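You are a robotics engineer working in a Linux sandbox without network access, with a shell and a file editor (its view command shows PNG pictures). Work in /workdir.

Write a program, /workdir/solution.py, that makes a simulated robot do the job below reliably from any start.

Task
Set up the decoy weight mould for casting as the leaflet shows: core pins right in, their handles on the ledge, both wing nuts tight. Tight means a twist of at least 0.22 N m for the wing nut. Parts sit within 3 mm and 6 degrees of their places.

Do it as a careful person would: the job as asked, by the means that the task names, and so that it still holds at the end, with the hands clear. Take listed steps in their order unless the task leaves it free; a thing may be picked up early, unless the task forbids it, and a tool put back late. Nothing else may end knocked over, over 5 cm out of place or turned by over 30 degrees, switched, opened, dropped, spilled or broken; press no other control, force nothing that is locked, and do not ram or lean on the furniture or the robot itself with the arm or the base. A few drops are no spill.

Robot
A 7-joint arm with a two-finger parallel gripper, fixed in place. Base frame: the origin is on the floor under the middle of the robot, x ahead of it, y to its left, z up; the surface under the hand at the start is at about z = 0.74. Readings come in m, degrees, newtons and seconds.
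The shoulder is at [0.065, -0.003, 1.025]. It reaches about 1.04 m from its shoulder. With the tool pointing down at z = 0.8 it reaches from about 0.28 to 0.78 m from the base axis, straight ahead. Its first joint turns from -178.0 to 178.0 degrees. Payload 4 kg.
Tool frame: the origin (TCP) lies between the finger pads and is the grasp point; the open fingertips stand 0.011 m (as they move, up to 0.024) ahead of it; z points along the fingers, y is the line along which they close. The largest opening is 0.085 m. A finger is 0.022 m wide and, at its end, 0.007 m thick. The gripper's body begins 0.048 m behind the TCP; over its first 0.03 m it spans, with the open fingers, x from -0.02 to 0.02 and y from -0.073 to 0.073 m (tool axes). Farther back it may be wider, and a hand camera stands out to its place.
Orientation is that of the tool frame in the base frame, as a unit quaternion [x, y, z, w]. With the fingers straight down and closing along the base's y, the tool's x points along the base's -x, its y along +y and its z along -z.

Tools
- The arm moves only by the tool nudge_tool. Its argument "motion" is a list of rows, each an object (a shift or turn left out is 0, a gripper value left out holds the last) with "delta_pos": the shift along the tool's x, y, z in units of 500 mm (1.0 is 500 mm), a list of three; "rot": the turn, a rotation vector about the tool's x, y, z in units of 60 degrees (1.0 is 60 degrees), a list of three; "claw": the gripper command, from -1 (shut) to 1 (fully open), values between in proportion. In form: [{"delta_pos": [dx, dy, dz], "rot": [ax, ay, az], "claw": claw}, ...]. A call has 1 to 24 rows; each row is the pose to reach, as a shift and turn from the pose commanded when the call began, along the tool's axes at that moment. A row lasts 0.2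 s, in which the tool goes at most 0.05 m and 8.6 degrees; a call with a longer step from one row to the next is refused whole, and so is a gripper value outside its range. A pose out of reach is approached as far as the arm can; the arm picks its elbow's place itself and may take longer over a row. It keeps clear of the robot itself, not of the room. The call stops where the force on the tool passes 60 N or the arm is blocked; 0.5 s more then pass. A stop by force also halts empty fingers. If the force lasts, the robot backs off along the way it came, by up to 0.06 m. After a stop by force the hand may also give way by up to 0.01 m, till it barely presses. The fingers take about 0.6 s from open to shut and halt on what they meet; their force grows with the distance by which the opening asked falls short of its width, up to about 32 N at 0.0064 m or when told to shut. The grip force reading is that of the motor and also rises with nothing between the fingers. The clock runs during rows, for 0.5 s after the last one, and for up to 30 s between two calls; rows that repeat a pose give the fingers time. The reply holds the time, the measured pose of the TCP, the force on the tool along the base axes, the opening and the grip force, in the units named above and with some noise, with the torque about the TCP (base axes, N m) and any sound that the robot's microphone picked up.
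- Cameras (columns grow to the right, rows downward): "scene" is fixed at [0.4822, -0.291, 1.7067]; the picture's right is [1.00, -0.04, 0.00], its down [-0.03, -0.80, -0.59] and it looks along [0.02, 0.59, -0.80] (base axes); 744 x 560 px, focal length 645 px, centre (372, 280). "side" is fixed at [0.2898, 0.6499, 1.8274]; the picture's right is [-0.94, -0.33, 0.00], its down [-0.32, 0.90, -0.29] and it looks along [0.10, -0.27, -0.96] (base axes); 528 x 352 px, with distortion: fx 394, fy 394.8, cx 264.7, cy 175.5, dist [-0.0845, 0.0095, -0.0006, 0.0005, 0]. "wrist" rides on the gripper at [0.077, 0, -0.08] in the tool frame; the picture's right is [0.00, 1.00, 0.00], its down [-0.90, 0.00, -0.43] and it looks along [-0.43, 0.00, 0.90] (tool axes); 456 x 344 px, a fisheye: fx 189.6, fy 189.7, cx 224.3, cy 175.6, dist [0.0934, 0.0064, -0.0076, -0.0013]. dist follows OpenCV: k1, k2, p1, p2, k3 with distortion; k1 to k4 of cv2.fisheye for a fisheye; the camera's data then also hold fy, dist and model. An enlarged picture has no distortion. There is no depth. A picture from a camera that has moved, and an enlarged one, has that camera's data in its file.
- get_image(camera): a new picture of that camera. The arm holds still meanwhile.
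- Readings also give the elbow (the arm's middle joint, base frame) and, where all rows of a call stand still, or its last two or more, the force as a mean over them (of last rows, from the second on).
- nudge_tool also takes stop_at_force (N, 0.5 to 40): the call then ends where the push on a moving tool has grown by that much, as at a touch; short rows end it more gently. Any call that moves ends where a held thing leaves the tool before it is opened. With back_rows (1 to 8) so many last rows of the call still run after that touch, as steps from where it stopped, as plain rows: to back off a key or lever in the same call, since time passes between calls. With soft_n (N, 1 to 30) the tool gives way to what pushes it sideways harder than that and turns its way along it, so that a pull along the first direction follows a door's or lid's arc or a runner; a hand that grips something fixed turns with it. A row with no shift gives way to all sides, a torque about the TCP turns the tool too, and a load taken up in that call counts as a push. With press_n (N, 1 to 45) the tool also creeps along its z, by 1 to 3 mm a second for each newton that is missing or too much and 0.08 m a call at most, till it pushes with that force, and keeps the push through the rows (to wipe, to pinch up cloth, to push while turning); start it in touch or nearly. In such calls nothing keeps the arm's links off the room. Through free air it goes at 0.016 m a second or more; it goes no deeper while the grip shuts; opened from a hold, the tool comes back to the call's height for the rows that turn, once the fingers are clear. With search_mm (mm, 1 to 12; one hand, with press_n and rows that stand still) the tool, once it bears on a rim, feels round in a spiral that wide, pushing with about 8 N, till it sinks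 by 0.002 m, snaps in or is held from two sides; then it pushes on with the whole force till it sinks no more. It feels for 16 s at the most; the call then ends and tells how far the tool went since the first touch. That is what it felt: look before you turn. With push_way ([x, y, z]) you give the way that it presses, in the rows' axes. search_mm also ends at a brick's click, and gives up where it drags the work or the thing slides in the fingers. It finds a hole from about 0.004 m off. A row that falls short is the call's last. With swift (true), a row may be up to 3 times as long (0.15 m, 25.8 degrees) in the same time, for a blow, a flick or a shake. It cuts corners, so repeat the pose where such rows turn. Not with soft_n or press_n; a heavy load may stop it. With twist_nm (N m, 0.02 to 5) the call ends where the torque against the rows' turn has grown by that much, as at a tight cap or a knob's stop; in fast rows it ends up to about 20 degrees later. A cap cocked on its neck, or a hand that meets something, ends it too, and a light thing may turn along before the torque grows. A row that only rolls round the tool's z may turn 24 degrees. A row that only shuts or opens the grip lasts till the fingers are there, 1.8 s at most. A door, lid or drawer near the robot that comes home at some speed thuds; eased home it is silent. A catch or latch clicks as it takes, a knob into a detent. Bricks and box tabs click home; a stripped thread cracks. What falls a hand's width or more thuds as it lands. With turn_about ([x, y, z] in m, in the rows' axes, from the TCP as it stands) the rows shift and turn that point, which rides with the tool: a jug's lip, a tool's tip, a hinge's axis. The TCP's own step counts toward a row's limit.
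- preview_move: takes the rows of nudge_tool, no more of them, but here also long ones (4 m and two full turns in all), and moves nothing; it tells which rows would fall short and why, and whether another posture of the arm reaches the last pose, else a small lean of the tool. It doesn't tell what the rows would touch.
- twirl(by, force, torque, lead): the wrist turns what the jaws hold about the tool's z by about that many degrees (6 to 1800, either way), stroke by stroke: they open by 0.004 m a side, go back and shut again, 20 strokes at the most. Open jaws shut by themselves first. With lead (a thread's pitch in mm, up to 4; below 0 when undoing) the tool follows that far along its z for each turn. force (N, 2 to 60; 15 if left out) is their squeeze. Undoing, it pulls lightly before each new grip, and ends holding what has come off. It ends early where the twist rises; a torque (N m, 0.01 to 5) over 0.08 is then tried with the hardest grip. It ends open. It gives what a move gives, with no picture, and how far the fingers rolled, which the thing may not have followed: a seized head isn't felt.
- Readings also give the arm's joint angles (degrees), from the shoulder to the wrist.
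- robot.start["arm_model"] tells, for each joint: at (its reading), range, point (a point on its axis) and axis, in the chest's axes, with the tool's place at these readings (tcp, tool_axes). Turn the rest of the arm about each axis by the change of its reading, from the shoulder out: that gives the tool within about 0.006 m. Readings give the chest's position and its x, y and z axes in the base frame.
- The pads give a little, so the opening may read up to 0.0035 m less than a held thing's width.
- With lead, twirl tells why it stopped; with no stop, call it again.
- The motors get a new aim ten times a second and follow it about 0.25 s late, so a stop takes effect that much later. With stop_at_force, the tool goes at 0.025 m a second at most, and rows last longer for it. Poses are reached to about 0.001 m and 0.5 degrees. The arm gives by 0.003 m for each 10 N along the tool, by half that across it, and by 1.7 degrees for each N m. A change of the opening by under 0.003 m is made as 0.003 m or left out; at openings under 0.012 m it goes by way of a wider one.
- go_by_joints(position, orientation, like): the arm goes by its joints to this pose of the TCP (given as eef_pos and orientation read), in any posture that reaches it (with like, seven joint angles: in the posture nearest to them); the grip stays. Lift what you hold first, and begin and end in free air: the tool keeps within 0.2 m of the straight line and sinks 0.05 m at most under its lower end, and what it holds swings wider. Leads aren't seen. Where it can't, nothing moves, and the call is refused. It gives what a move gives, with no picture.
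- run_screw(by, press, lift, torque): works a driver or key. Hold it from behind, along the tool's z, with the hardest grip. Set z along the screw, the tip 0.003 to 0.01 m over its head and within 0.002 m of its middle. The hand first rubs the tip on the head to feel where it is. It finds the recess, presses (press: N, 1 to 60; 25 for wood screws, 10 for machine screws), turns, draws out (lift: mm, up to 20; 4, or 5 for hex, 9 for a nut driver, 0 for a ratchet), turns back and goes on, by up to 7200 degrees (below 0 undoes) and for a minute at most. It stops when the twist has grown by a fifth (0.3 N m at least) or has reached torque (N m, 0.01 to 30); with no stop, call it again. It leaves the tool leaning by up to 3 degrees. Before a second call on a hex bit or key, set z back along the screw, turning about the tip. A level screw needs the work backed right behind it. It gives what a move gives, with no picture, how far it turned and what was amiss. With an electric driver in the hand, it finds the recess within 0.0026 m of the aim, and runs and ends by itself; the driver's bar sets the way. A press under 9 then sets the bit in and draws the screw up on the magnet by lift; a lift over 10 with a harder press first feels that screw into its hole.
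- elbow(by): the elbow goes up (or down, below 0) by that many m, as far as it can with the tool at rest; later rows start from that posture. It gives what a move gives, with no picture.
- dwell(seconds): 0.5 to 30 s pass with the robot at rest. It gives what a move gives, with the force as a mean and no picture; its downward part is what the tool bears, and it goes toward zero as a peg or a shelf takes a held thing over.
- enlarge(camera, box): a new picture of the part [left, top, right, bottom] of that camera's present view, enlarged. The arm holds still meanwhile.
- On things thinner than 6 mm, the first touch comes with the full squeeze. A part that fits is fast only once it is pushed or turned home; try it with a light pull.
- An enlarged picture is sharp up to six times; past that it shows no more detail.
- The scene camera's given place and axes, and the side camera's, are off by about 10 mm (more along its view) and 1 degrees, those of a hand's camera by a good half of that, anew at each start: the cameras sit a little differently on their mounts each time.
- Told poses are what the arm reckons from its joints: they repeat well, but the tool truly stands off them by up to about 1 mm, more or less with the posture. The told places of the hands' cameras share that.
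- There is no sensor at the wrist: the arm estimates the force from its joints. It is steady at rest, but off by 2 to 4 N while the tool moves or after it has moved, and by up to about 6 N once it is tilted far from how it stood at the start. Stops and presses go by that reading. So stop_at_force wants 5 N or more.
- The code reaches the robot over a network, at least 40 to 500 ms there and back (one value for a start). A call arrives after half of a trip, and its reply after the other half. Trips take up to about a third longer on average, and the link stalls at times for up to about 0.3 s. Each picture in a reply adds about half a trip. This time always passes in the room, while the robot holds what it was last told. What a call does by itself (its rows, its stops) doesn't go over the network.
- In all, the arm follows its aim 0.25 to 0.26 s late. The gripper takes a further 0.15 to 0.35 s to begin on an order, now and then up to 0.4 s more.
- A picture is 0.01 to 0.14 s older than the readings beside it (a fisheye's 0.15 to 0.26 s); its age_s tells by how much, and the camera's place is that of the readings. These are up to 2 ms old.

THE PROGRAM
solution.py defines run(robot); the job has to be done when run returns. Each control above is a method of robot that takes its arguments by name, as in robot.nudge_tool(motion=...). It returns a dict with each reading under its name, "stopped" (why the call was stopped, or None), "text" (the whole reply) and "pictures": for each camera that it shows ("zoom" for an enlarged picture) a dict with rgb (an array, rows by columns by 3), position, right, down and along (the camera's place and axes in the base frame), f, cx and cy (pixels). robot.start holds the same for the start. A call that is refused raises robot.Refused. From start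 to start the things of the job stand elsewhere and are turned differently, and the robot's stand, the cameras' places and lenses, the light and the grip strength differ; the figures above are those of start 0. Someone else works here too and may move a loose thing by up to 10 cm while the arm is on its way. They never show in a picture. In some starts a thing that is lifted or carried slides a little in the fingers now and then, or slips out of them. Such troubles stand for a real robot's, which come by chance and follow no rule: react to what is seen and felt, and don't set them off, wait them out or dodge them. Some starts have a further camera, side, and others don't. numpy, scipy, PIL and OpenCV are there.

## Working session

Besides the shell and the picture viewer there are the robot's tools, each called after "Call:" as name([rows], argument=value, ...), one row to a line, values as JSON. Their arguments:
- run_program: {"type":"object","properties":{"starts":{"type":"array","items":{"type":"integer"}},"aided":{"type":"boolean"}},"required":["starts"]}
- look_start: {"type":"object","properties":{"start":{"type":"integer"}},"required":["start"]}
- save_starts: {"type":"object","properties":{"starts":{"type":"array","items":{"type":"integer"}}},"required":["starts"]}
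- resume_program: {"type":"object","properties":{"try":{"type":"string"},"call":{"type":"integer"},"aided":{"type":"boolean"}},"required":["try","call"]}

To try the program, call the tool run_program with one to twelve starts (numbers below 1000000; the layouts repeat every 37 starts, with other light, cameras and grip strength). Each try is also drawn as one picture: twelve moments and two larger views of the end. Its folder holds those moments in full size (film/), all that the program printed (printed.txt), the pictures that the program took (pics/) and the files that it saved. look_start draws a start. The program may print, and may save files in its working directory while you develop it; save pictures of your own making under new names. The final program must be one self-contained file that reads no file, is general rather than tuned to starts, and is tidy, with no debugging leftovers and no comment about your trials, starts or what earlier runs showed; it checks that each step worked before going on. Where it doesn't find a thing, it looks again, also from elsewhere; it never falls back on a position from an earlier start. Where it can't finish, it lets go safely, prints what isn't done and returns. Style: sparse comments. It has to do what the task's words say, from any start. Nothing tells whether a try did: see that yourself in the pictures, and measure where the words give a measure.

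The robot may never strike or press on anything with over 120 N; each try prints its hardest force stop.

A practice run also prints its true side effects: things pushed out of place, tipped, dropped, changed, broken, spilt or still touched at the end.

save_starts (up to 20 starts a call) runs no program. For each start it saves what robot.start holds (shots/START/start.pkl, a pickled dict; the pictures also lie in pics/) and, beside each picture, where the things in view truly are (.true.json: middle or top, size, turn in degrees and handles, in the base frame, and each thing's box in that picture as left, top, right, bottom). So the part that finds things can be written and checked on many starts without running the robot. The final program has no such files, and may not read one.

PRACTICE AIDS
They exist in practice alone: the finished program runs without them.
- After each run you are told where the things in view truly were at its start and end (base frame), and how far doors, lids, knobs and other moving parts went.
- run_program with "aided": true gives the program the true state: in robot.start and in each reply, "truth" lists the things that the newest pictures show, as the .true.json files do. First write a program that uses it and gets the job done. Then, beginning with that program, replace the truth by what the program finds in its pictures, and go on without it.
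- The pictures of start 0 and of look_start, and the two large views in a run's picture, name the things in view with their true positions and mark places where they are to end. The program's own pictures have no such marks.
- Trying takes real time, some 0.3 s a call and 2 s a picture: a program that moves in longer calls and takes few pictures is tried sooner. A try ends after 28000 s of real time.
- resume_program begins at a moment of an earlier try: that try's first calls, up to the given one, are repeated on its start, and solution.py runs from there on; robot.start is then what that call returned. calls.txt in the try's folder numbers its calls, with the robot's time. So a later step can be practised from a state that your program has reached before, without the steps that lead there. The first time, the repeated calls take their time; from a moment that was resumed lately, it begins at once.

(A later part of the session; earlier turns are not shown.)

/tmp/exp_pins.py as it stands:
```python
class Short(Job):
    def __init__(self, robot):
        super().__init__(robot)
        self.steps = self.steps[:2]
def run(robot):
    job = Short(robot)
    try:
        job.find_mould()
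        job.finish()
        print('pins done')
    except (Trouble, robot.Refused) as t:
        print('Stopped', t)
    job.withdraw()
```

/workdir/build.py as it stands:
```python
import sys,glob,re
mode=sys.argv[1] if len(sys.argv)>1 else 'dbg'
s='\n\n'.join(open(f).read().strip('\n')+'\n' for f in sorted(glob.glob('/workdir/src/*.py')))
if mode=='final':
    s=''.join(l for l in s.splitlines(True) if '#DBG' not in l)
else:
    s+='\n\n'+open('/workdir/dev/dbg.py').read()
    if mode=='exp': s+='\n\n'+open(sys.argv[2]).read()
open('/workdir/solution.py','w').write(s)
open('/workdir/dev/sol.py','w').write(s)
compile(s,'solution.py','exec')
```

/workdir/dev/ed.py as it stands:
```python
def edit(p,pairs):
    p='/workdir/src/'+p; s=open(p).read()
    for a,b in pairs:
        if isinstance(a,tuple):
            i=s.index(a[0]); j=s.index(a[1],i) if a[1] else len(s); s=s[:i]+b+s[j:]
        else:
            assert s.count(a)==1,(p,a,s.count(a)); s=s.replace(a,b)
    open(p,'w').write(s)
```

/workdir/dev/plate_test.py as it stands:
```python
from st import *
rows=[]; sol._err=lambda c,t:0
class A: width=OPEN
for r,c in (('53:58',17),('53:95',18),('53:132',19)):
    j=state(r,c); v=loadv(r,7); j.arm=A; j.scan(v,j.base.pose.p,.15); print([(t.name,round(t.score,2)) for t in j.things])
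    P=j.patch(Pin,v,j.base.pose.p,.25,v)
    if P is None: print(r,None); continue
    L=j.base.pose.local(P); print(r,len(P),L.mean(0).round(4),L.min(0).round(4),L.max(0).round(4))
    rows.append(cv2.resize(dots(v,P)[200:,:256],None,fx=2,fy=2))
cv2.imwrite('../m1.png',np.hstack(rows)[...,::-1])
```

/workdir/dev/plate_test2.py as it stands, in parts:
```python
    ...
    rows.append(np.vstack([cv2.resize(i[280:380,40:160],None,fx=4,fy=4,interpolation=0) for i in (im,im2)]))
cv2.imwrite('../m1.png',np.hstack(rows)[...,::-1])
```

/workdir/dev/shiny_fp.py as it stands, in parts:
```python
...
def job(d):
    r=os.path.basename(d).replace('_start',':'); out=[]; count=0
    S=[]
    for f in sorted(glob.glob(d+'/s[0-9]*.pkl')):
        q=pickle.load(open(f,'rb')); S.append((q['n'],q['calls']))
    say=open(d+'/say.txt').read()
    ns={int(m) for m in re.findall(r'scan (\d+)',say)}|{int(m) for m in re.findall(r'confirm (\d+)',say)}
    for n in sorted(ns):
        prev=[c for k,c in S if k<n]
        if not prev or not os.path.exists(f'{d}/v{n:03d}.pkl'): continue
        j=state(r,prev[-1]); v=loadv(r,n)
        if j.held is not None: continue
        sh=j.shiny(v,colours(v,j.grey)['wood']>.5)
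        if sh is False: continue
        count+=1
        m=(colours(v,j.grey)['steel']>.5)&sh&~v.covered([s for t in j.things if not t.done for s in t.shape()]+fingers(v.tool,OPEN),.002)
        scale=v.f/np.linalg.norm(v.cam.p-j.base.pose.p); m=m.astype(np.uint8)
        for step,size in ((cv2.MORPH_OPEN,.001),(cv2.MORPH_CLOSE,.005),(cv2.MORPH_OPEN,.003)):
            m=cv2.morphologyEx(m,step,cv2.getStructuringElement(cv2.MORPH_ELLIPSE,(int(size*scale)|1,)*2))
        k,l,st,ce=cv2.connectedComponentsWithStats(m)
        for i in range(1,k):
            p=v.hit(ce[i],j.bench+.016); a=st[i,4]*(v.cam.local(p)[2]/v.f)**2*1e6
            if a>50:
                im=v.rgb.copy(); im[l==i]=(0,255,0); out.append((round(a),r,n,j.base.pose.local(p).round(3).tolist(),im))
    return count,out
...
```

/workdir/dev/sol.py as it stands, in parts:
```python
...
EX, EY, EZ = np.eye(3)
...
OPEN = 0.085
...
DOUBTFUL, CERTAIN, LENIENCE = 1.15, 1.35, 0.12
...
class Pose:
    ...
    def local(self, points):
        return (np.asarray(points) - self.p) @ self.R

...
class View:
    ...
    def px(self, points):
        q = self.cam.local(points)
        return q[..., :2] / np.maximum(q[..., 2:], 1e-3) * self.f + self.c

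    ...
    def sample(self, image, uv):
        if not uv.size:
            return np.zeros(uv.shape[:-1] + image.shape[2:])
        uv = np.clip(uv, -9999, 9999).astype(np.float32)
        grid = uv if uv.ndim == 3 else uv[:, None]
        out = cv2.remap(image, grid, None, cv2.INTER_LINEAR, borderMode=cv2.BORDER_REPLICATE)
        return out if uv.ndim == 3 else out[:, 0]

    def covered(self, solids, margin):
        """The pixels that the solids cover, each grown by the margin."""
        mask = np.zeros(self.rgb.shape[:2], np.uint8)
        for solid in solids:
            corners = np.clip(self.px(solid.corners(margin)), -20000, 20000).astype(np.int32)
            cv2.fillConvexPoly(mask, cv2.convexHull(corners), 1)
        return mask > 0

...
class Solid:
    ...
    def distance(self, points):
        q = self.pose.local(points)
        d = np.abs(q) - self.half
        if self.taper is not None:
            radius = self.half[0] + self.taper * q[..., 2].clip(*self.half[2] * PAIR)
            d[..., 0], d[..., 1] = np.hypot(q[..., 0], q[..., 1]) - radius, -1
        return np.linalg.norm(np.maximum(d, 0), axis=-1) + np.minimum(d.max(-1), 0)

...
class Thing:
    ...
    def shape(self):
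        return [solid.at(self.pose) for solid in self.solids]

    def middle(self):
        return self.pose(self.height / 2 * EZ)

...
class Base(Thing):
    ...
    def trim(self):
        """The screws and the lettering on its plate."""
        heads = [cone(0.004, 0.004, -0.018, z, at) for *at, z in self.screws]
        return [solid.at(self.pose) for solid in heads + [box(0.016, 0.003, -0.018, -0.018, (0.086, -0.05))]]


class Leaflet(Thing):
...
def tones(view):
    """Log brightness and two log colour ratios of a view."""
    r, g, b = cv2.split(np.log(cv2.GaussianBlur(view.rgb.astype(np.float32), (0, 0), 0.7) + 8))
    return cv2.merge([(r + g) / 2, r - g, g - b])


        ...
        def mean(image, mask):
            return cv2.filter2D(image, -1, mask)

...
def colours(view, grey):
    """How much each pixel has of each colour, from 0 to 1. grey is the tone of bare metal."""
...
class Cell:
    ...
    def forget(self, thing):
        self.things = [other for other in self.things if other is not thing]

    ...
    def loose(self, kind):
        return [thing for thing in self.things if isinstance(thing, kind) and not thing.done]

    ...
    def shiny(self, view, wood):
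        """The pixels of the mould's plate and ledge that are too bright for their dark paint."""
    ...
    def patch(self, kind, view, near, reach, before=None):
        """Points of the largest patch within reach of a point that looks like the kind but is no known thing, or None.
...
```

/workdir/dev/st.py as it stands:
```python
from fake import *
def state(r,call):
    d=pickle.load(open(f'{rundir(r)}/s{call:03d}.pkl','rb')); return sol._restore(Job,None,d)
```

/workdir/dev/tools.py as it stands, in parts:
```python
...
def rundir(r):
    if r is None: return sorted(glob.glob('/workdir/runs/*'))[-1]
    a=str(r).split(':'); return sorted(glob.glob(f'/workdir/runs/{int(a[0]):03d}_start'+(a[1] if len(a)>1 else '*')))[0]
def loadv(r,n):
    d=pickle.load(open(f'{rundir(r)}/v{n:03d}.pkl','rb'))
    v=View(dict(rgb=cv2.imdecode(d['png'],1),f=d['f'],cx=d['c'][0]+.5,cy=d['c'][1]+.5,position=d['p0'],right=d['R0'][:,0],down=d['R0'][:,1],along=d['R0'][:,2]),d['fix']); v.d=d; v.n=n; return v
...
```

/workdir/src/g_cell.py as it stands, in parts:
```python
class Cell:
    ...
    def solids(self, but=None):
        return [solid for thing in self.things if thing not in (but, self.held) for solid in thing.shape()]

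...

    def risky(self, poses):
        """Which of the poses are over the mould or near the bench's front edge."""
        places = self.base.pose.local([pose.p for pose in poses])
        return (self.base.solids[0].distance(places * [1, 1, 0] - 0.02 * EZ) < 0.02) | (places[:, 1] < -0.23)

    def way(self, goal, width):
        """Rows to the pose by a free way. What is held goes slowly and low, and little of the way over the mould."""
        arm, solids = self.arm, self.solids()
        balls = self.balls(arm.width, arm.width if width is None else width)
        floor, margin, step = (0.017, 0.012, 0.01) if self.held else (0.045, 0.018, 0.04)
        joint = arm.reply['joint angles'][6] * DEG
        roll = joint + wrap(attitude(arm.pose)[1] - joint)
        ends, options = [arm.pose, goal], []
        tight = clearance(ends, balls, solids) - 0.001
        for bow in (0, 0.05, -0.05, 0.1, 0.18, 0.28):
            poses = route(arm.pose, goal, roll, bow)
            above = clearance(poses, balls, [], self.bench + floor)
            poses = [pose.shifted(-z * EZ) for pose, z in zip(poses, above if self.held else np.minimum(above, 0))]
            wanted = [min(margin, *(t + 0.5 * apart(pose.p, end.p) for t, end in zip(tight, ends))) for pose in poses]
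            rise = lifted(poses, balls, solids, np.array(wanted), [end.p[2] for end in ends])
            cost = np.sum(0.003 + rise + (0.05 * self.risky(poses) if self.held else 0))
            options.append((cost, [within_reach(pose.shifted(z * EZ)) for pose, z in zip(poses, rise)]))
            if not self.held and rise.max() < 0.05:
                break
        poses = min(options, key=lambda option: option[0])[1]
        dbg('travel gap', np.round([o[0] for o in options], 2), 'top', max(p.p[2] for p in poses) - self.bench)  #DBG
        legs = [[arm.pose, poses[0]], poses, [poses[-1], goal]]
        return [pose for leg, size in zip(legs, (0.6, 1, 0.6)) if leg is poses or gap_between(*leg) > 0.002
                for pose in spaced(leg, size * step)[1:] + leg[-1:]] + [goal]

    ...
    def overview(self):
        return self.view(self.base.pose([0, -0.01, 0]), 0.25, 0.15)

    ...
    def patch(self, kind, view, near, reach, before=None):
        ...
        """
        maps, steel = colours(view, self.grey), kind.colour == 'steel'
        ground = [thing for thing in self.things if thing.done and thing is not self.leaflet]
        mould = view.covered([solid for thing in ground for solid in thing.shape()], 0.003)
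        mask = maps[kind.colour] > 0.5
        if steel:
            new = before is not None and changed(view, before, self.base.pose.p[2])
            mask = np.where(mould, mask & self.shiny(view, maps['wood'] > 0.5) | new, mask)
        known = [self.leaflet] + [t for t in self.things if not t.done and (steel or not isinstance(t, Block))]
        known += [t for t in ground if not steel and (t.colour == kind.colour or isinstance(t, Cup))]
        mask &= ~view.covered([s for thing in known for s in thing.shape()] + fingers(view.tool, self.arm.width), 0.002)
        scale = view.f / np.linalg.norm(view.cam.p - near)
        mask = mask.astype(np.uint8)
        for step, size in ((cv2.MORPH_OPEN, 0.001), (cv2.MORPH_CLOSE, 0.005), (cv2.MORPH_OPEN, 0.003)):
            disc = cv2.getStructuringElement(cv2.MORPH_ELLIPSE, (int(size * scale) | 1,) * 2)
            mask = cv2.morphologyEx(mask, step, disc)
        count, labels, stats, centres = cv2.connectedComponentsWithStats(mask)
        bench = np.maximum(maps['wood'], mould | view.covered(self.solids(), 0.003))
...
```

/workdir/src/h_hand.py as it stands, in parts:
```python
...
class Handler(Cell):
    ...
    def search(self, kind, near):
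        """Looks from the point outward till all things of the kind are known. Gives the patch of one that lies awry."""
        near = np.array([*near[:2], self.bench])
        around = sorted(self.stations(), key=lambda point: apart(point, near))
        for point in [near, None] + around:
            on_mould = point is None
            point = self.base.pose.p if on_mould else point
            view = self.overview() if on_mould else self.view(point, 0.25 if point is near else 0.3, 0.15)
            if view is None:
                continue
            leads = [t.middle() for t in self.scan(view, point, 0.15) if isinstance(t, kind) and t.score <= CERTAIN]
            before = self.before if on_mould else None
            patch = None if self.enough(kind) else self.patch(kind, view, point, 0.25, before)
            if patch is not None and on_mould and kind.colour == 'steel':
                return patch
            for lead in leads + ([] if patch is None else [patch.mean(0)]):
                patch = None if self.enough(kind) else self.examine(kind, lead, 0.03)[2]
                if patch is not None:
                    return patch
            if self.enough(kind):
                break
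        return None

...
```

```bash
cd /workdir; for s in 58 95; do echo == $s; grep -E "scan|patch|gather|TROUBLE|gripped|plan|standoff" runs/054_start$s/say.txt | grep -v "scan [0-9]* \[\]" | cut -c1-230 | sed -n '1,200p' | grep -E "guide|patch|gather|TROUBLE|gripped" | head -60; done
```

```text
== 58
[c17 t33 r29] scan 7 [('guide pin', 0, [0.88, 0.35], [8.8, 4.3, 1.9])]
[c31 t75 r78] scan 14 [('core pin', 0, [1.0, 0.71], [1.0, 0.3, -0.1]), ('pouring cup', 0, [1.0, 0.94], [0.7, -0.0, -0.1]), ('pouring cup', 0, [0.86, 0.5], [1.5, -0.2, -0.1]), ('guide pin', 0, [0.98, 0.55], [0.9, -0.4, -0.6])]
[c35 t88 r91] scan 16 [('guide pin', 0, [0.8, 0.35], [199.6, -382.1, 2.9])]
[c54 t137 r134] scan 24 [('pin block', 0, [0.93, 0.84], [0.8, -0.7, 0.4]), ('guide pin', 0, [1.0, 0.6], [0.6, -0.6, -0.6])]
[c54 t137 r134] plan guide pin lean 0 slack 0.018 cost 0.881
[c56 t140 r136] standoff 25 guide pin snap 0.5 both [-0.06,0.1,0.23,0.,0.,0.] 0.5917 ('truth', [-0.6, 0.6, 0.6], -50.0, 0)
[c59 t145 r140] gripped 0.0099 off [-0.04,-0.35,0.47]
[c76 t172 r167] scan 32 [('brass collar', 0, [1.0, 0.77], [-0.4, -0.8, -0.1]), ('wing nut', 0, [1.0, 0.74], [0.1, -1.0, -0.1]), ('wing nut', 2, [0.86, 0.35], [-148.0, 36.3, -3.1]), ('guide pin', 0, [0.89, 0.33], [64.9, -345.9, 2.9
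[c80 t182 r179] scan 34 [('pouring cup', 0, [0.84, 0.51], [1.0, -0.7, -0.1]), ('guide pin', 0, [0.75, 0.52], [2.2, 4.8, 1.9])]
[c82 t187 r184] scan 35 [('guide pin', 0, [0.87, 0.3], [-2.8, 10.0, 2.9])]
[c99 t236 r234] scan 43 [('guide pin', 0, [0.92, 0.25], [7.0, 6.7, 2.9])]
[c101 t242 r239] scan 44 [('guide pin', 0, [0.93, 0.3], [-3.2, 10.0, 2.9])]
[c105 t256 r252] patch 46 guide pin 192 [0.4123,0.3402,0.7479]
[c107 t261 r256] scan 47 [('guide pin', 0, [0.94, 0.22], [-2.9, 7.8, 2.9])]
[c120 t296 r292] TROUBLE a guide pin was not found
[c122 t303 r299] scan 54 [('brass collar', 0, [1.0, 0.75], [-0.2, -0.5, -0.1]), ('wing nut', 0, [1.0, 0.73], [0.0, -0.8, -0.1]), ('wing nut', 2, [0.87, 0.32], [-147.5, 36.6, -3.1]), ('guide pin', 0, [0.89, 0.3], [65.5, -346.4, 2.9
[c126 t313 r310] scan 56 [('pouring cup', 2, [0.96, 0.53], [-2.2, -1.8, -3.4]), ('guide pin', 0, [0.74, 0.46], [2.3, 4.6, 1.9])]
[c128 t318 r314] scan 57 [('guide pin', 0, [0.88, 0.27], [-3.2, 10.2, 2.9])]
[c130 t323 r319] scan 58 [('brass collar', 0, [1.0, 0.75], [-0.2, -0.6, -0.1]), ('wing nut', 0, [1.0, 0.66], [0.4, -0.7, -0.1]), ('guide pin', 0, [0.93, 0.29], [16.7, -296.3, 2.9])]
[c146 t368 r361] patch 66 guide pin 146 [0.4018,0.3414,0.7479]
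[c148 t374 r366] scan 67 [('guide pin', 0, [0.93, 0.32], [-4.7, 9.0, 2.9])]
[c152 t387 r379] patch 69 guide pin 189 [0.4124,0.3401,0.7479]
[c159 t404 r394] scan 72 [('guide pin', 0, [0.94, 0.22], [-3.1, 9.6, 2.9])]
[c171 t433 r423] TROUBLE a guide pin was not found
[c173 t440 r430] scan 78 [('brass collar', 0, [1.0, 0.81], [-0.5, -0.7, -0.1]), ('wing nut', 0, [1.0, 0.81], [-0.2, -0.9, -0.1]), ('wing nut', 2, [0.77, 0.39], [-149.5, 34.1, -3.1]), ('guide pin', 0, [0.91, 0.37], [63.1, -345.5, 2
[c177 t449 r440] scan 80 [('pouring cup', 1, [0.92, 0.55], [-6.0, -7.3, -3.4]), ('guide pin', 0, [0.7, 0.49], [2.1, 4.8, 1.9])]
[c181 t459 r450] scan 82 [('brass collar', 0, [1.0, 0.77], [-0.3, -0.6, -0.1]), ('wing nut', 0, [1.0, 0.69], [0.2, -0.8, -0.1]), ('guide pin', 0, [0.95, 0.29], [17.0, -297.3, 2.9])]
[c198 t507 r496] scan 90 [('guide pin', 0, [0.81, 0.46], [5.4, 7.8, 2.9])]
[c204 t527 r515] patch 93 guide pin 190 [0.4124,0.3398,0.7479]
[c220 t570 r557] TROUBLE a guide pin was not found
[c222 t578 r563] scan 101 [('brass collar', 0, [1.0, 0.79], [-0.5, -0.7, -0.1]), ('wing nut', 0, [1.0, 0.75], [-0.2, -1.1, -0.1]), ('wing nut', 1, [0.69, 0.48], [-148.0, 30.6, -3.0]), ('guide pin', 0, [0.9, 0.32], [64.4, -345.7, 2
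[c226 t587 r573] scan 103 [('pouring cup', 0, [0.83, 0.52], [0.6, -0.5, -0.1]), ('guide pin', 0, [0.7, 0.51], [2.0, 4.9, 1.9])]
[c228 t592 r577] scan 104 [('guide pin', 0, [0.94, 0.26], [-3.5, 9.3, 2.9])]
[c230 t597 r583] scan 105 [('pouring cup', 1, [0.99, 0.46], [-3.6, 2.0, -3.4]), ('brass collar', 0, [1.0, 0.76], [-0.1, -0.7, -0.1]), ('wing nut', 0, [1.0, 0.61], [0.5, -0.8, -0.1]), ('guide pin', 0, [0.95, 0.25], [16.7, -296.8, 2
[c247 t643 r633] scan 113 [('guide pin', 0, [0.84, 0.42], [9.0, 5.3, 1.9])]
[c249 t649 r637] scan 114 [('guide pin', 0, [0.94, 0.3], [-3.1, 9.4, 2.9])]
[c253 t662 r652] scan 116 [('core pin', 0, [1.0, 0.71], [1.0, -0.2, -0.1]), ('core pin', 0, [1.0, 0.62], [0.9, 0.2, -0.1]), ('guide pin', 0, [0.91, 0.26], [-14.4, 10.6, 2.9])]
[c256 t669 r657] scan 117 [('guide pin', 0, [0.94, 0.29], [-5.4, 9.8, 2.9])]
[c269 t701 r693] TROUBLE a guide pin was not found
[c273 t713 r706] patch 125 guide pin 148 [0.4051,0.341,0.7479]
[c273 t713 r707] gather guide pin width 0.007844 z 0.008 lean 0 slack 0.02
[c277 t726 r715] gripped 0.0097 off [-0.09,-0.59,0.35]
[c287 t746 r739] scan 126 [('pin block', 0, [0.77, 0.85], [0.2, -0.8, 0.4]), ('core pin', 0, [1.0, 0.77], [0.7, -0.3, -0.1]), ('pouring cup', 0, [1.0, 0.92], [0.3, 0.2, -0.1]), ('guide pin', 1, [1.0, 0.65], [6.1, 76.9, -8.2])]
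[c292 t754 r748] scan 129 [('guide pin', 1, [1.0, 0.7], [6.1, 77.3, -8.2])]
[c292 t754 r748] plan guide pin lean -18 slack 0.018 cost 0.5456
[c294 t759 r751] standoff 130 guide pin snap 0.4586 both [-0.33,-0.06,-1.23,0.,0.,4.3] 0.4808 ('truth', [-1.1, 0.7, 0.2], -46.0, 90)
[c297 t764 r755] gripped 0.0097 off [0.51,0.28,-0.01]
[c306 t783 r775] scan 131 [('pouring cup', 0, [0.98, 0.88], [0.1, 0.2, -0.1]), ('guide pin', 0, [1.0, 0.67], [8.8, 80.5, 2.9])]
[c306 t783 r775] plan guide pin lean 0 slack 0.018 cost 0.7507
[c308 t787 r778] standoff 132 guide pin snap 0.561 both [-0.36,-0.96,-0.99,0.,0.,0.] 0.4166 ('truth', [-0.8, 0.5, 0.1], -10.0, 180)
[c311 t792 r781] gripped 0.0099 off [-0.24,-0.33,-0.03]
== 95
[c18 t37 r32] scan 7 [('pouring cup', 1, [0.66, 0.5], [-2.6, 0.4, -3.3]), ('guide pin', 0, [0.79, 0.45], [8.1, 5.7, 3.0])]
[c22 t48 r45] scan 9 [('core pin', 0, [1.0, 0.75], [-1.2, -0.9, -0.0]), ('core pin', 0, [1.0, 0.75], [-0.7, -0.0, -0.0]), ('guide pin', 0, [0.87, 0.3], [-14.9, 9.7, 3.0])]
[c28 t66 r67] scan 12 [('brass collar', 0, [1.0, 0.82], [-2.1, -0.7, -0.0]), ('wing nut', 0, [1.0, 0.76], [-1.3, -0.9, -0.0]), ('guide pin', 0, [0.95, 0.26], [16.8, -298.5, 3.0])]
[c55 t146 r139] scan 24 [('pin block', 0, [0.93, 0.79], [0.422, 0.555, 0.746]), ('guide pin', 0, [1.0, 0.7], [-1.3, -1.0, -0.5])]
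[c55 t146 r140] plan guide pin lean 0 slack 0.018 cost 0.8809
[c57 t149 r141] standoff 25 guide pin snap 0.5667 both [-0.,0.12,0.51,0.,0.,0.] 0.5736 ('truth', [1.3, 1.0, 0.5], -50.0, 0)
[c60 t154 r145] gripped 0.01 off [-0.78,0.71,-0.71]
[c79 t189 r181] scan 33 [('pouring cup', 0, [0.83, 0.65], [-1.0, -1.2, -0.0]), ('guide pin', 0, [0.77, 0.47], [0.5, 4.4, 2.0])]
[c81 t194 r186] scan 34 [('guide pin', 0, [0.88, 0.29], [-4.8, 9.9, 3.0])]
[c85 t204 r199] scan 36 [('brass collar', 0, [1.0, 0.8], [-1.9, -0.8, -0.0]), ('wing nut', 0, [1.0, 0.78], [-1.0, -0.9, -0.0]), ('guide pin', 0, [0.96, 0.33], [18.0, -299.8, 3.0])]
[c91 t221 r218] patch 39 guide pin 125 [0.4,0.3407,0.748]
[c93 t227 r222] scan 40 [('guide pin', 0, [0.94, 0.3], [-5.7, 8.1, 3.0])]
[c95 t230 r228] patch 41 guide pin 188 [0.41,0.3402,0.748]
[c97 t236 r232] scan 42 [('guide pin', 0, [0.94, 0.29], [-4.9, 8.5, 3.0]), ('guide pin', 0, [0.63, 0.52], [-5.5, -11.2, 2.0])]
[c99 t241 r237] scan 43 [('brass collar', 0, [1.0, 0.77], [-1.1, -0.3, -0.0]), ('wing nut', 0, [1.0, 0.83], [-0.9, -1.2, -0.0]), ('guide pin', 0, [0.73, 0.45], [185.4, -191.5, 3.0])]
[c124 t322 r308] TROUBLE a guide pin was not found
[c128 t336 r322] scan 56 [('pouring cup', 0, [0.83, 0.61], [-0.9, -1.3, -0.0]), ('guide pin', 0, [0.71, 0.53], [0.2, 4.3, 2.0])]
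[c130 t341 r326] scan 57 [('guide pin', 0, [0.87, 0.34], [-4.8, 10.1, 3.0])]
[c134 t350 r337] scan 59 [('brass collar', 0, [1.0, 0.79], [-2.0, -0.4, -0.0]), ('wing nut', 0, [1.0, 0.77], [-1.2, -0.6, -0.0]), ('guide pin', 0, [0.95, 0.33], [17.4, -298.4, 3.0])]
[c140 t367 r354] scan 62 [('guide pin', 0, [0.76, 0.44], [5.9, 2.8, 2.0])]
[c142 t373 r358] scan 63 [('guide pin', 0, [0.94, 0.26], [-5.0, 9.4, 3.0])]
[c144 t377 r364] patch 64 guide pin 186 [0.4101,0.3401,0.748]
[c147 t383 r368] scan 65 [('guide pin', 0, [0.94, 0.28], [-5.2, 8.9, 3.0])]
[c151 t394 r379] scan 67 [('guide pin', 0, [0.79, 0.37], [198.6, -382.2, 3.0])]
[c159 t418 r400] scan 71 [('guide pin', 0, [0.94, 0.37], [-5.4, 10.2, 3.0])]
[c176 t471 r447] TROUBLE a guide pin was not found
[c180 t485 r461] scan 80 [('pouring cup', 0, [0.83, 0.64], [-0.8, -1.0, -0.0]), ('guide pin', 0, [0.74, 0.5], [0.5, 4.2, 2.0])]
[c182 t490 r466] scan 81 [('guide pin', 0, [0.93, 0.25], [-4.9, 9.3, 3.0])]
[c186 t499 r479] scan 83 [('brass collar', 0, [1.0, 0.83], [-2.1, -0.7, -0.0]), ('wing nut', 0, [1.0, 0.78], [-1.3, -0.8, -0.0]), ('guide pin', 0, [0.96, 0.31], [16.7, -299.3, 3.0])]
[c192 t518 r496] scan 86 [('guide pin', 0, [0.82, 0.35], [6.2, 3.0, 2.0])]
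[c194 t524 r502] scan 87 [('guide pin', 0, [0.94, 0.3], [-4.8, 9.2, 3.0]), ('guide pin', 0, [0.66, 0.52], [-5.2, -11.2, 2.0])]
[c196 t528 r507] scan 88 [('core pin', 0, [1.0, 0.75], [-1.0, -0.2, -0.0]), ('core pin', 0, [1.0, 0.73], [-1.4, -1.1, -0.0]), ('guide pin', 0, [0.91, 0.24], [-15.3, 8.9, 3.0])]
[c198 t533 r511] scan 89 [('guide pin', 0, [0.94, 0.32], [-7.0, 9.7, 3.0])]
[c208 t564 r542] scan 94 [('guide pin', 0, [0.94, 0.27], [-5.7, 10.5, 3.0])]
[c225 t618 r590] TROUBLE a guide pin was not found
[c229 t631 r605] scan 103 [('pouring cup', 0, [0.82, 0.67], [-0.8, -1.3, -0.0]), ('guide pin', 0, [0.92, 0.42], [3.1, 1.4, 2.0])]
[c231 t636 r610] scan 104 [('guide pin', 0, [0.94, 0.3], [-4.2, 7.9, 3.0])]
[c235 t646 r623] scan 106 [('brass collar', 0, [1.0, 0.8], [-2.1, -0.9, -0.0]), ('wing nut', 0, [1.0, 0.75], [-1.3, -1.1, -0.0]), ('guide pin', 0, [0.92, 0.29], [16.3, -300.4, 3.0])]
[c241 t663 r641] scan 109 [('guide pin', 0, [0.91, 0.31], [5.9, 4.2, 2.0])]
[c243 t668 r646] scan 110 [('guide pin', 0, [0.94, 0.24], [-3.9, 8.8, 3.0])]
[c245 t672 r651] patch 111 guide pin 187 [0.4103,0.3402,0.748]
[c248 t678 r656] scan 112 [('guide pin', 0, [0.89, 0.28], [-5.1, 9.9, 3.0])]
[c258 t706 r685] scan 117 [('guide pin', 0, [0.94, 0.33], [-5.5, 10.7, 3.0])]
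[c275 t757 r734] TROUBLE a guide pin was not found
[c279 t770 r749] scan 126 [('pouring cup', 0, [0.83, 0.64], [-0.7, -1.1, -0.0]), ('guide pin', 0, [0.67, 0.54], [0.4, 4.5, 2.0])]
[c281 t775 r753] scan 127 [('guide pin', 0, [0.94, 0.26], [-5.2, 9.3, 3.0])]
[c285 t784 r765] scan 129 [('brass collar', 0, [1.0, 0.8], [-1.9, -1.3, -0.0]), ('wing nut', 0, [1.0, 0.74], [-1.1, -1.5, -0.0]), ('guide pin', 0, [0.98, 0.33], [16.9, -299.2, 3.0])]
[c291 t800 r783] scan 132 [('guide pin', 0, [0.81, 0.41], [6.3, 2.9, 2.0])]
[c293 t806 r788] scan 133 [('guide pin', 0, [0.92, 0.28], [-4.4, 9.8, 3.0])]
[c295 t810 r793] patch 134 guide pin 186 [0.4099,0.3402,0.748]
[c298 t816 r798] scan 135 [('guide pin', 0, [0.94, 0.31], [-5.6, 9.2, 3.0])]
[c309 t846 r830] scan 140 [('guide pin', 0, [0.94, 0.24], [-5.6, 10.6, 3.0])]
[c325 t899 r883] TROUBLE a guide pin was not found
[c329 t913 r900] scan 149 [('pouring cup', 0, [0.83, 0.68], [-0.8, -0.9, -0.0]), ('guide pin', 0, [0.62, 0.6], [0.4, 5.0, 2.0])]
[c331 t918 r905] scan 150 [('guide pin', 0, [0.94, 0.31], [-5.2, 9.6, 3.0])]
[c335 t928 r918] scan 152 [('brass collar', 0, [1.0, 0.8], [-2.3, -0.4, -0.0]), ('wing nut', 0, [1.0, 0.76], [-1.4, -0.5, -0.0]), ('guide pin', 0, [0.95, 0.33], [17.1, -298.4, 3.0])]
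[c341 t945 r938] scan 155 [('guide pin', 0, [0.87, 0.37], [4.7, 4.8, 2.0])]
[c343 t951 r943] scan 156 [('guide pin', 0, [0.94, 0.23], [-4.5, 9.2, 3.0])]
[c345 t954 r949] patch 157 guide pin 189 [0.4109,0.3398,0.748]
[c348 t961 r954] scan 158 [('guide pin', 0, [0.94, 0.28], [-5.4, 9.1, 3.0])]
```

```bash
cd /workdir/dev; cat > plate_test3.py <<'E'
from st import *
rows=[]; sol._err=lambda c,t:0
class A: width=OPEN
orig=cv2.connectedComponentsWithStats
def spy(m):
    global M; M=m.copy(); out=orig(m); print('  blobs',[(int(s[4]),c.round().tolist()) for s,c in zip(out[2][1:],out[3][1:]) if s[4]>40]); return out
cv2.connectedComponentsWithStats=spy
for r,n in (('54:58',47),('54:58',34),('54:58',35),('54:95',42),('54:95',33),('54:95',34)):
    c=int(sorted(glob.glob(rundir(r)+'/s[0-9]*.pkl'))[2][-7:-4])
    j=state(r,c); v=loadv(r,n); j.arm=A; p=j.base.pose([-.13,-.05,-.013])
    for t in j.loose(Pin): j.forget(t)
    print(r,n,'px/mm',v.f/np.linalg.norm(v.cam.p-p)/1e3)
    P=j.patch(Pin,v,p,.03); print(None if P is None else len(P))
    maps=colours(v,j.grey)
    raw=(maps['steel']>.5)&j.shiny(v,maps['wood']>.5)
    im=v.rgb.copy(); im[raw]=(0,255,0); im2=v.rgb.copy(); im2[M>0]=(0,255,0)
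    u=v.px(p).astype(int).clip(70,456-70)
    rows.append(np.vstack([cv2.resize(i[u[1]-70:u[1]+70,u[0]-70:u[0]+70],(260,260),interpolation=0) for i in (v.rgb,im,im2)]))
cv2.imwrite('../m1.png',np.hstack(rows)[...,::-1])
E
python3 plate_test3.py
```

```text
54:58 47 px/mm 2.825193229697872
  blobs [(831, [202.0, 257.0]), (170, [264.0, 263.0])]
None
54:58 34 px/mm 1.039797000550069
  blobs [(76, [115.0, 29.0]), (183, [89.0, 343.0]), (65, [452.0, 441.0])]
37
54:58 35 px/mm 2.6839707927436525
  blobs [(755, [208.0, 264.0]), (184, [266.0, 269.0])]
None
54:95 42 px/mm 2.855311959822525
  blobs [(839, [205.0, 254.0]), (195, [268.0, 259.0])]
None
54:95 33 px/mm 1.0661125514670504
  blobs [(78, [116.0, 17.0]), (183, [93.0, 337.0]), (173, [450.0, 436.0]), (47, [332.0, 454.0])]
37
54:95 34 px/mm 2.736124231503085
  blobs [(789, [213.0, 261.0]), (144, [272.0, 267.0])]
None
```

View /workdir/m1.png

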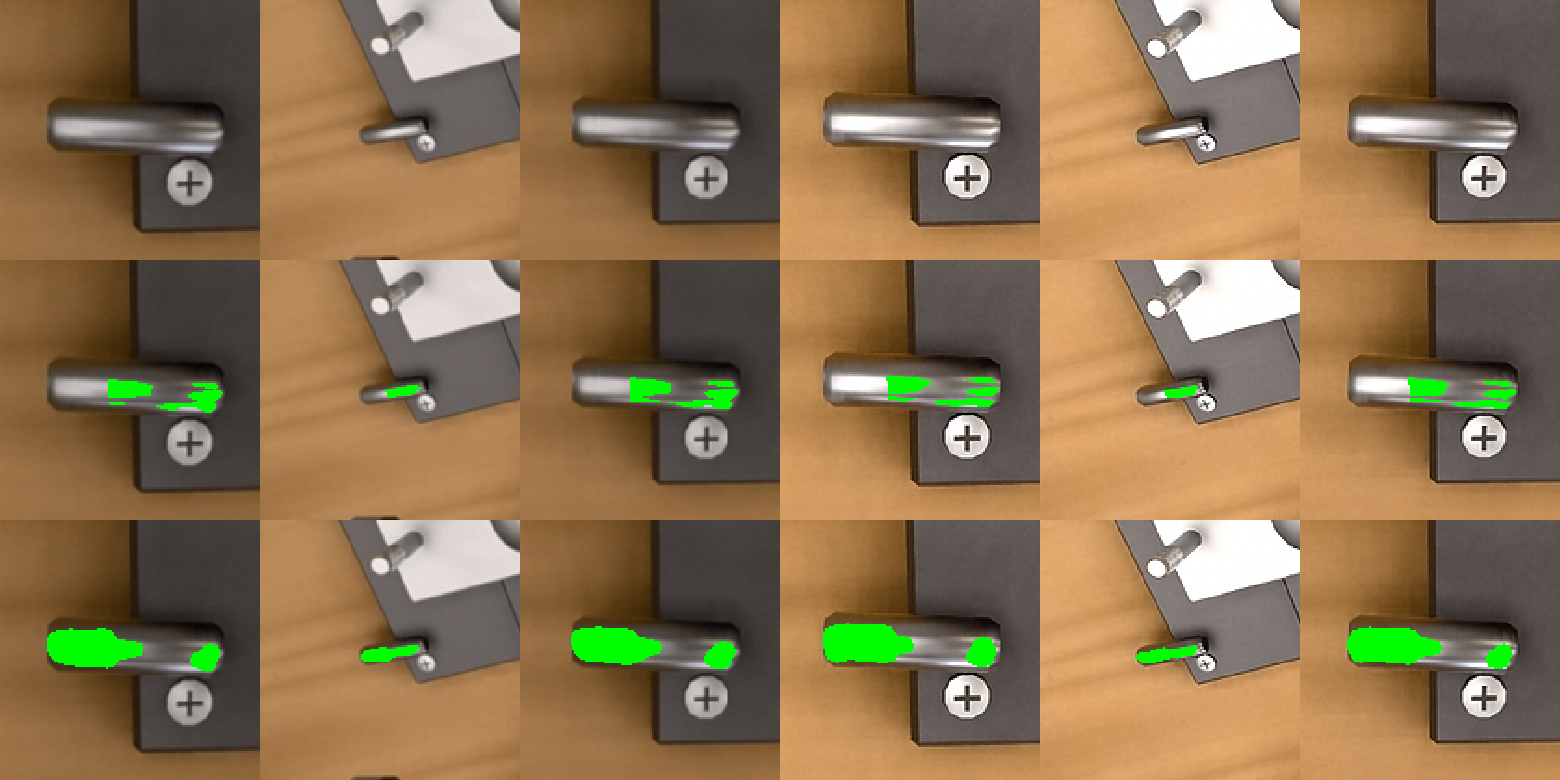

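```bash
cd /workdir/dev; cat > plate_test4.py <<'E'
from st import *
def info(r,n,c,pt):
    j=state(r,c); v=loadv(r,n); maps=colours(v,j.grey); light=tones(v)[...,0]
    plate,bar,ledge,*studs=j.base.shape()
    others=[s for t in j.things if t.done and t is not j.base for s in t.shape()]
    dark=v.covered([plate,ledge],.004)&~v.covered([bar,*studs,*j.base.trim(),*others],.002)
    w=np.median(light[maps['wood']>.5]); m=np.median(light[dark])
    P=j.base.pose(pt); print(r,n,'median-wood %.2f'%(m-w),'p75 %.2f p90 %.2f'%tuple(np.percentile(light[dark&(maps['wood']<.5)],[75,90])-w),'samples-wood',(v.sample(light,v.px(P))-w).round(2))
for r,n in (('54:58',47),('54:58',34),('54:95',42)):
    c=int(sorted(glob.glob(rundir(r)+'/s[0-9]*.pkl'))[2][-7:-4])
    info(r,n,c,[[x,-.0495,-.009] for x in np.arange(-.131,-.113,.002)])
for r,n,p in (('049:389',78,[-.112,.031]),('049:382',81,[-.075,-.067]),('049:380',93,[-.121,.017]),('049:375',102,[-.096,.041])):
    S=[(pickle.load(open(f,'rb'))) for f in sorted(glob.glob(rundir(r)+'/s[0-9]*.pkl'))]
    info(r,n,[q['calls'] for q in S if q['n']<n][-1],[[p[0]+d,p[1],-.01] for d in (-.002,0,.002)])
E
python3 plate_test4.py
```

```text
54:58 47 median-wood -0.65 p75 -0.60 p90 -0.51 samples-wood [ 0.04 -0.05 -0.12 -0.3  -0.39 -0.37 -0.21 -0.1  -0.  ]
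54:58 34 median-wood -0.44 p75 -0.40 p90 -0.33 samples-wood [ 0.33  0.38  0.38  0.39  0.37  0.35  0.29  0.21 -0.04]
54:95 42 median-wood -0.63 p75 -0.57 p90 -0.49 samples-wood [-0.22 -0.28 -0.37 -0.33 -0.35 -0.27 -0.06  0.16  0.12]
049:389 78 median-wood -0.85 p75 -0.62 p90 -0.39 samples-wood [-0.37 -0.39 -0.38]
049:382 81 median-wood -0.65 p75 -0.59 p90 -0.54 samples-wood [-0.33 -0.34 -0.34]
049:380 93 median-wood -0.70 p75 -0.48 p90 -0.40 samples-wood [-0.4  -0.39 -0.42]
049:375 102 median-wood -0.80 p75 -0.61 p90 -0.37 samples-wood [-0.3  -0.33 -0.34]
```

```bash
cd /workdir/dev; python3 - <<'E'
from ed import *
edit('g_cell.py',[
(('''    def risky(self, poses):''','''    def way(self'''),'''    def at_mould(self, points):
        """Which of the points are over the mould or close beside it."""
        return self.base.solids[0].distance(self.base.pose.local(points) * [1, 1, 0] - 0.02 * EZ) < 0.02

    def risky(self, poses):
        """Which of the poses are over the mould or near the bench's front edge."""
        places = np.array([pose.p for pose in poses])
        return self.at_mould(places) | (self.base.pose.local(places)[:, 1] < -0.23)

'''),
('''        known = [self.leaflet] + [t for t in self.things if not t.done and (steel or not isinstance(t, Block))]
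''','''        unsure = [t for t in self.loose(kind) if t.score <= CERTAIN and self.at_mould(t.middle())]
        known = [self.leaflet] + [t for t in self.loose(Thing) if t not in unsure and (steel or type(t) is not Block)]
'''),
])
edit('h_hand.py',[
('''            on_mould = point is None
            point = self.base.pose.p if on_mould else point
            view = self.overview() if on_mould else self.view(point, 0.25 if point is near else 0.3, 0.15)
''','''            if point is None:
                point, view, before = self.base.pose.p, self.overview(), self.before
            else:
                view, before = self.view(point, 0.25 if point is near else 0.3, 0.15), None
'''),
('''            before = self.before if on_mould else None
''',''),
('''            if patch is not None and on_mould and kind.colour == 'steel':
''','''            if patch is not None and kind.colour == 'steel' and self.at_mould(patch.mean(0)):
'''),
])
E
sed -n '/def search/,/def retrieve/p' ../src/h_hand.py; cd ..; python3 build.py; cd dev; python3 plate_test.py
```

```text
    def search(self, kind, near):
        """Looks from the point outward till all things of the kind are known. Gives the patch of one that lies awry."""
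        near = np.array([*near[:2], self.bench])
        around = sorted(self.stations(), key=lambda point: apart(point, near))
        for point in [near, None] + around:
            if point is None:
                point, view, before = self.base.pose.p, self.overview(), self.before
            else:
                view, before = self.view(point, 0.25 if point is near else 0.3, 0.15), None
            if view is None:
                continue
            leads = [t.middle() for t in self.scan(view, point, 0.15) if isinstance(t, kind) and t.score <= CERTAIN]
            patch = None if self.enough(kind) else self.patch(kind, view, point, 0.25, before)
            if patch is not None and kind.colour == 'steel' and self.at_mould(patch.mean(0)):
                return patch
            for lead in leads + ([] if patch is None else [patch.mean(0)]):
                patch = None if self.enough(kind) else self.examine(kind, lead, 0.03)[2]
                if patch is not None:
                    return patch
            if self.enough(kind):
                break
        return None

    def retrieve(self):
[('', 0.0), ('', 0.0), ('core pin', np.float64(1.57)), ('pouring cup', np.float64(1.44)), ('guide pin', np.float64(1.21))]
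53:58 36 [-0.1356 -0.0524 -0.018 ] [-0.148  -0.0555 -0.018 ] [-0.1212 -0.0489 -0.018 ]
[('', 0.0), ('', 0.0), ('core pin', np.float64(1.69)), ('pouring cup', np.float64(1.44)), ('guide pin', np.float64(1.34))]
53:95 40 [-0.1381 -0.0521 -0.018 ] [-0.1507 -0.0565 -0.018 ] [-0.123  -0.0484 -0.018 ]
[('', 0.0), ('', 0.0), ('core pin', np.float64(1.54)), ('pouring cup', np.float64(1.43))]
53:132 37 [-0.1356 -0.0514 -0.018 ] [-0.1496 -0.0546 -0.018 ] [-0.1212 -0.0476 -0.018 ]
```

```bash
cd /workdir; python3 build.py exp /tmp/exp_pins.py
```

```text
(no output)
```

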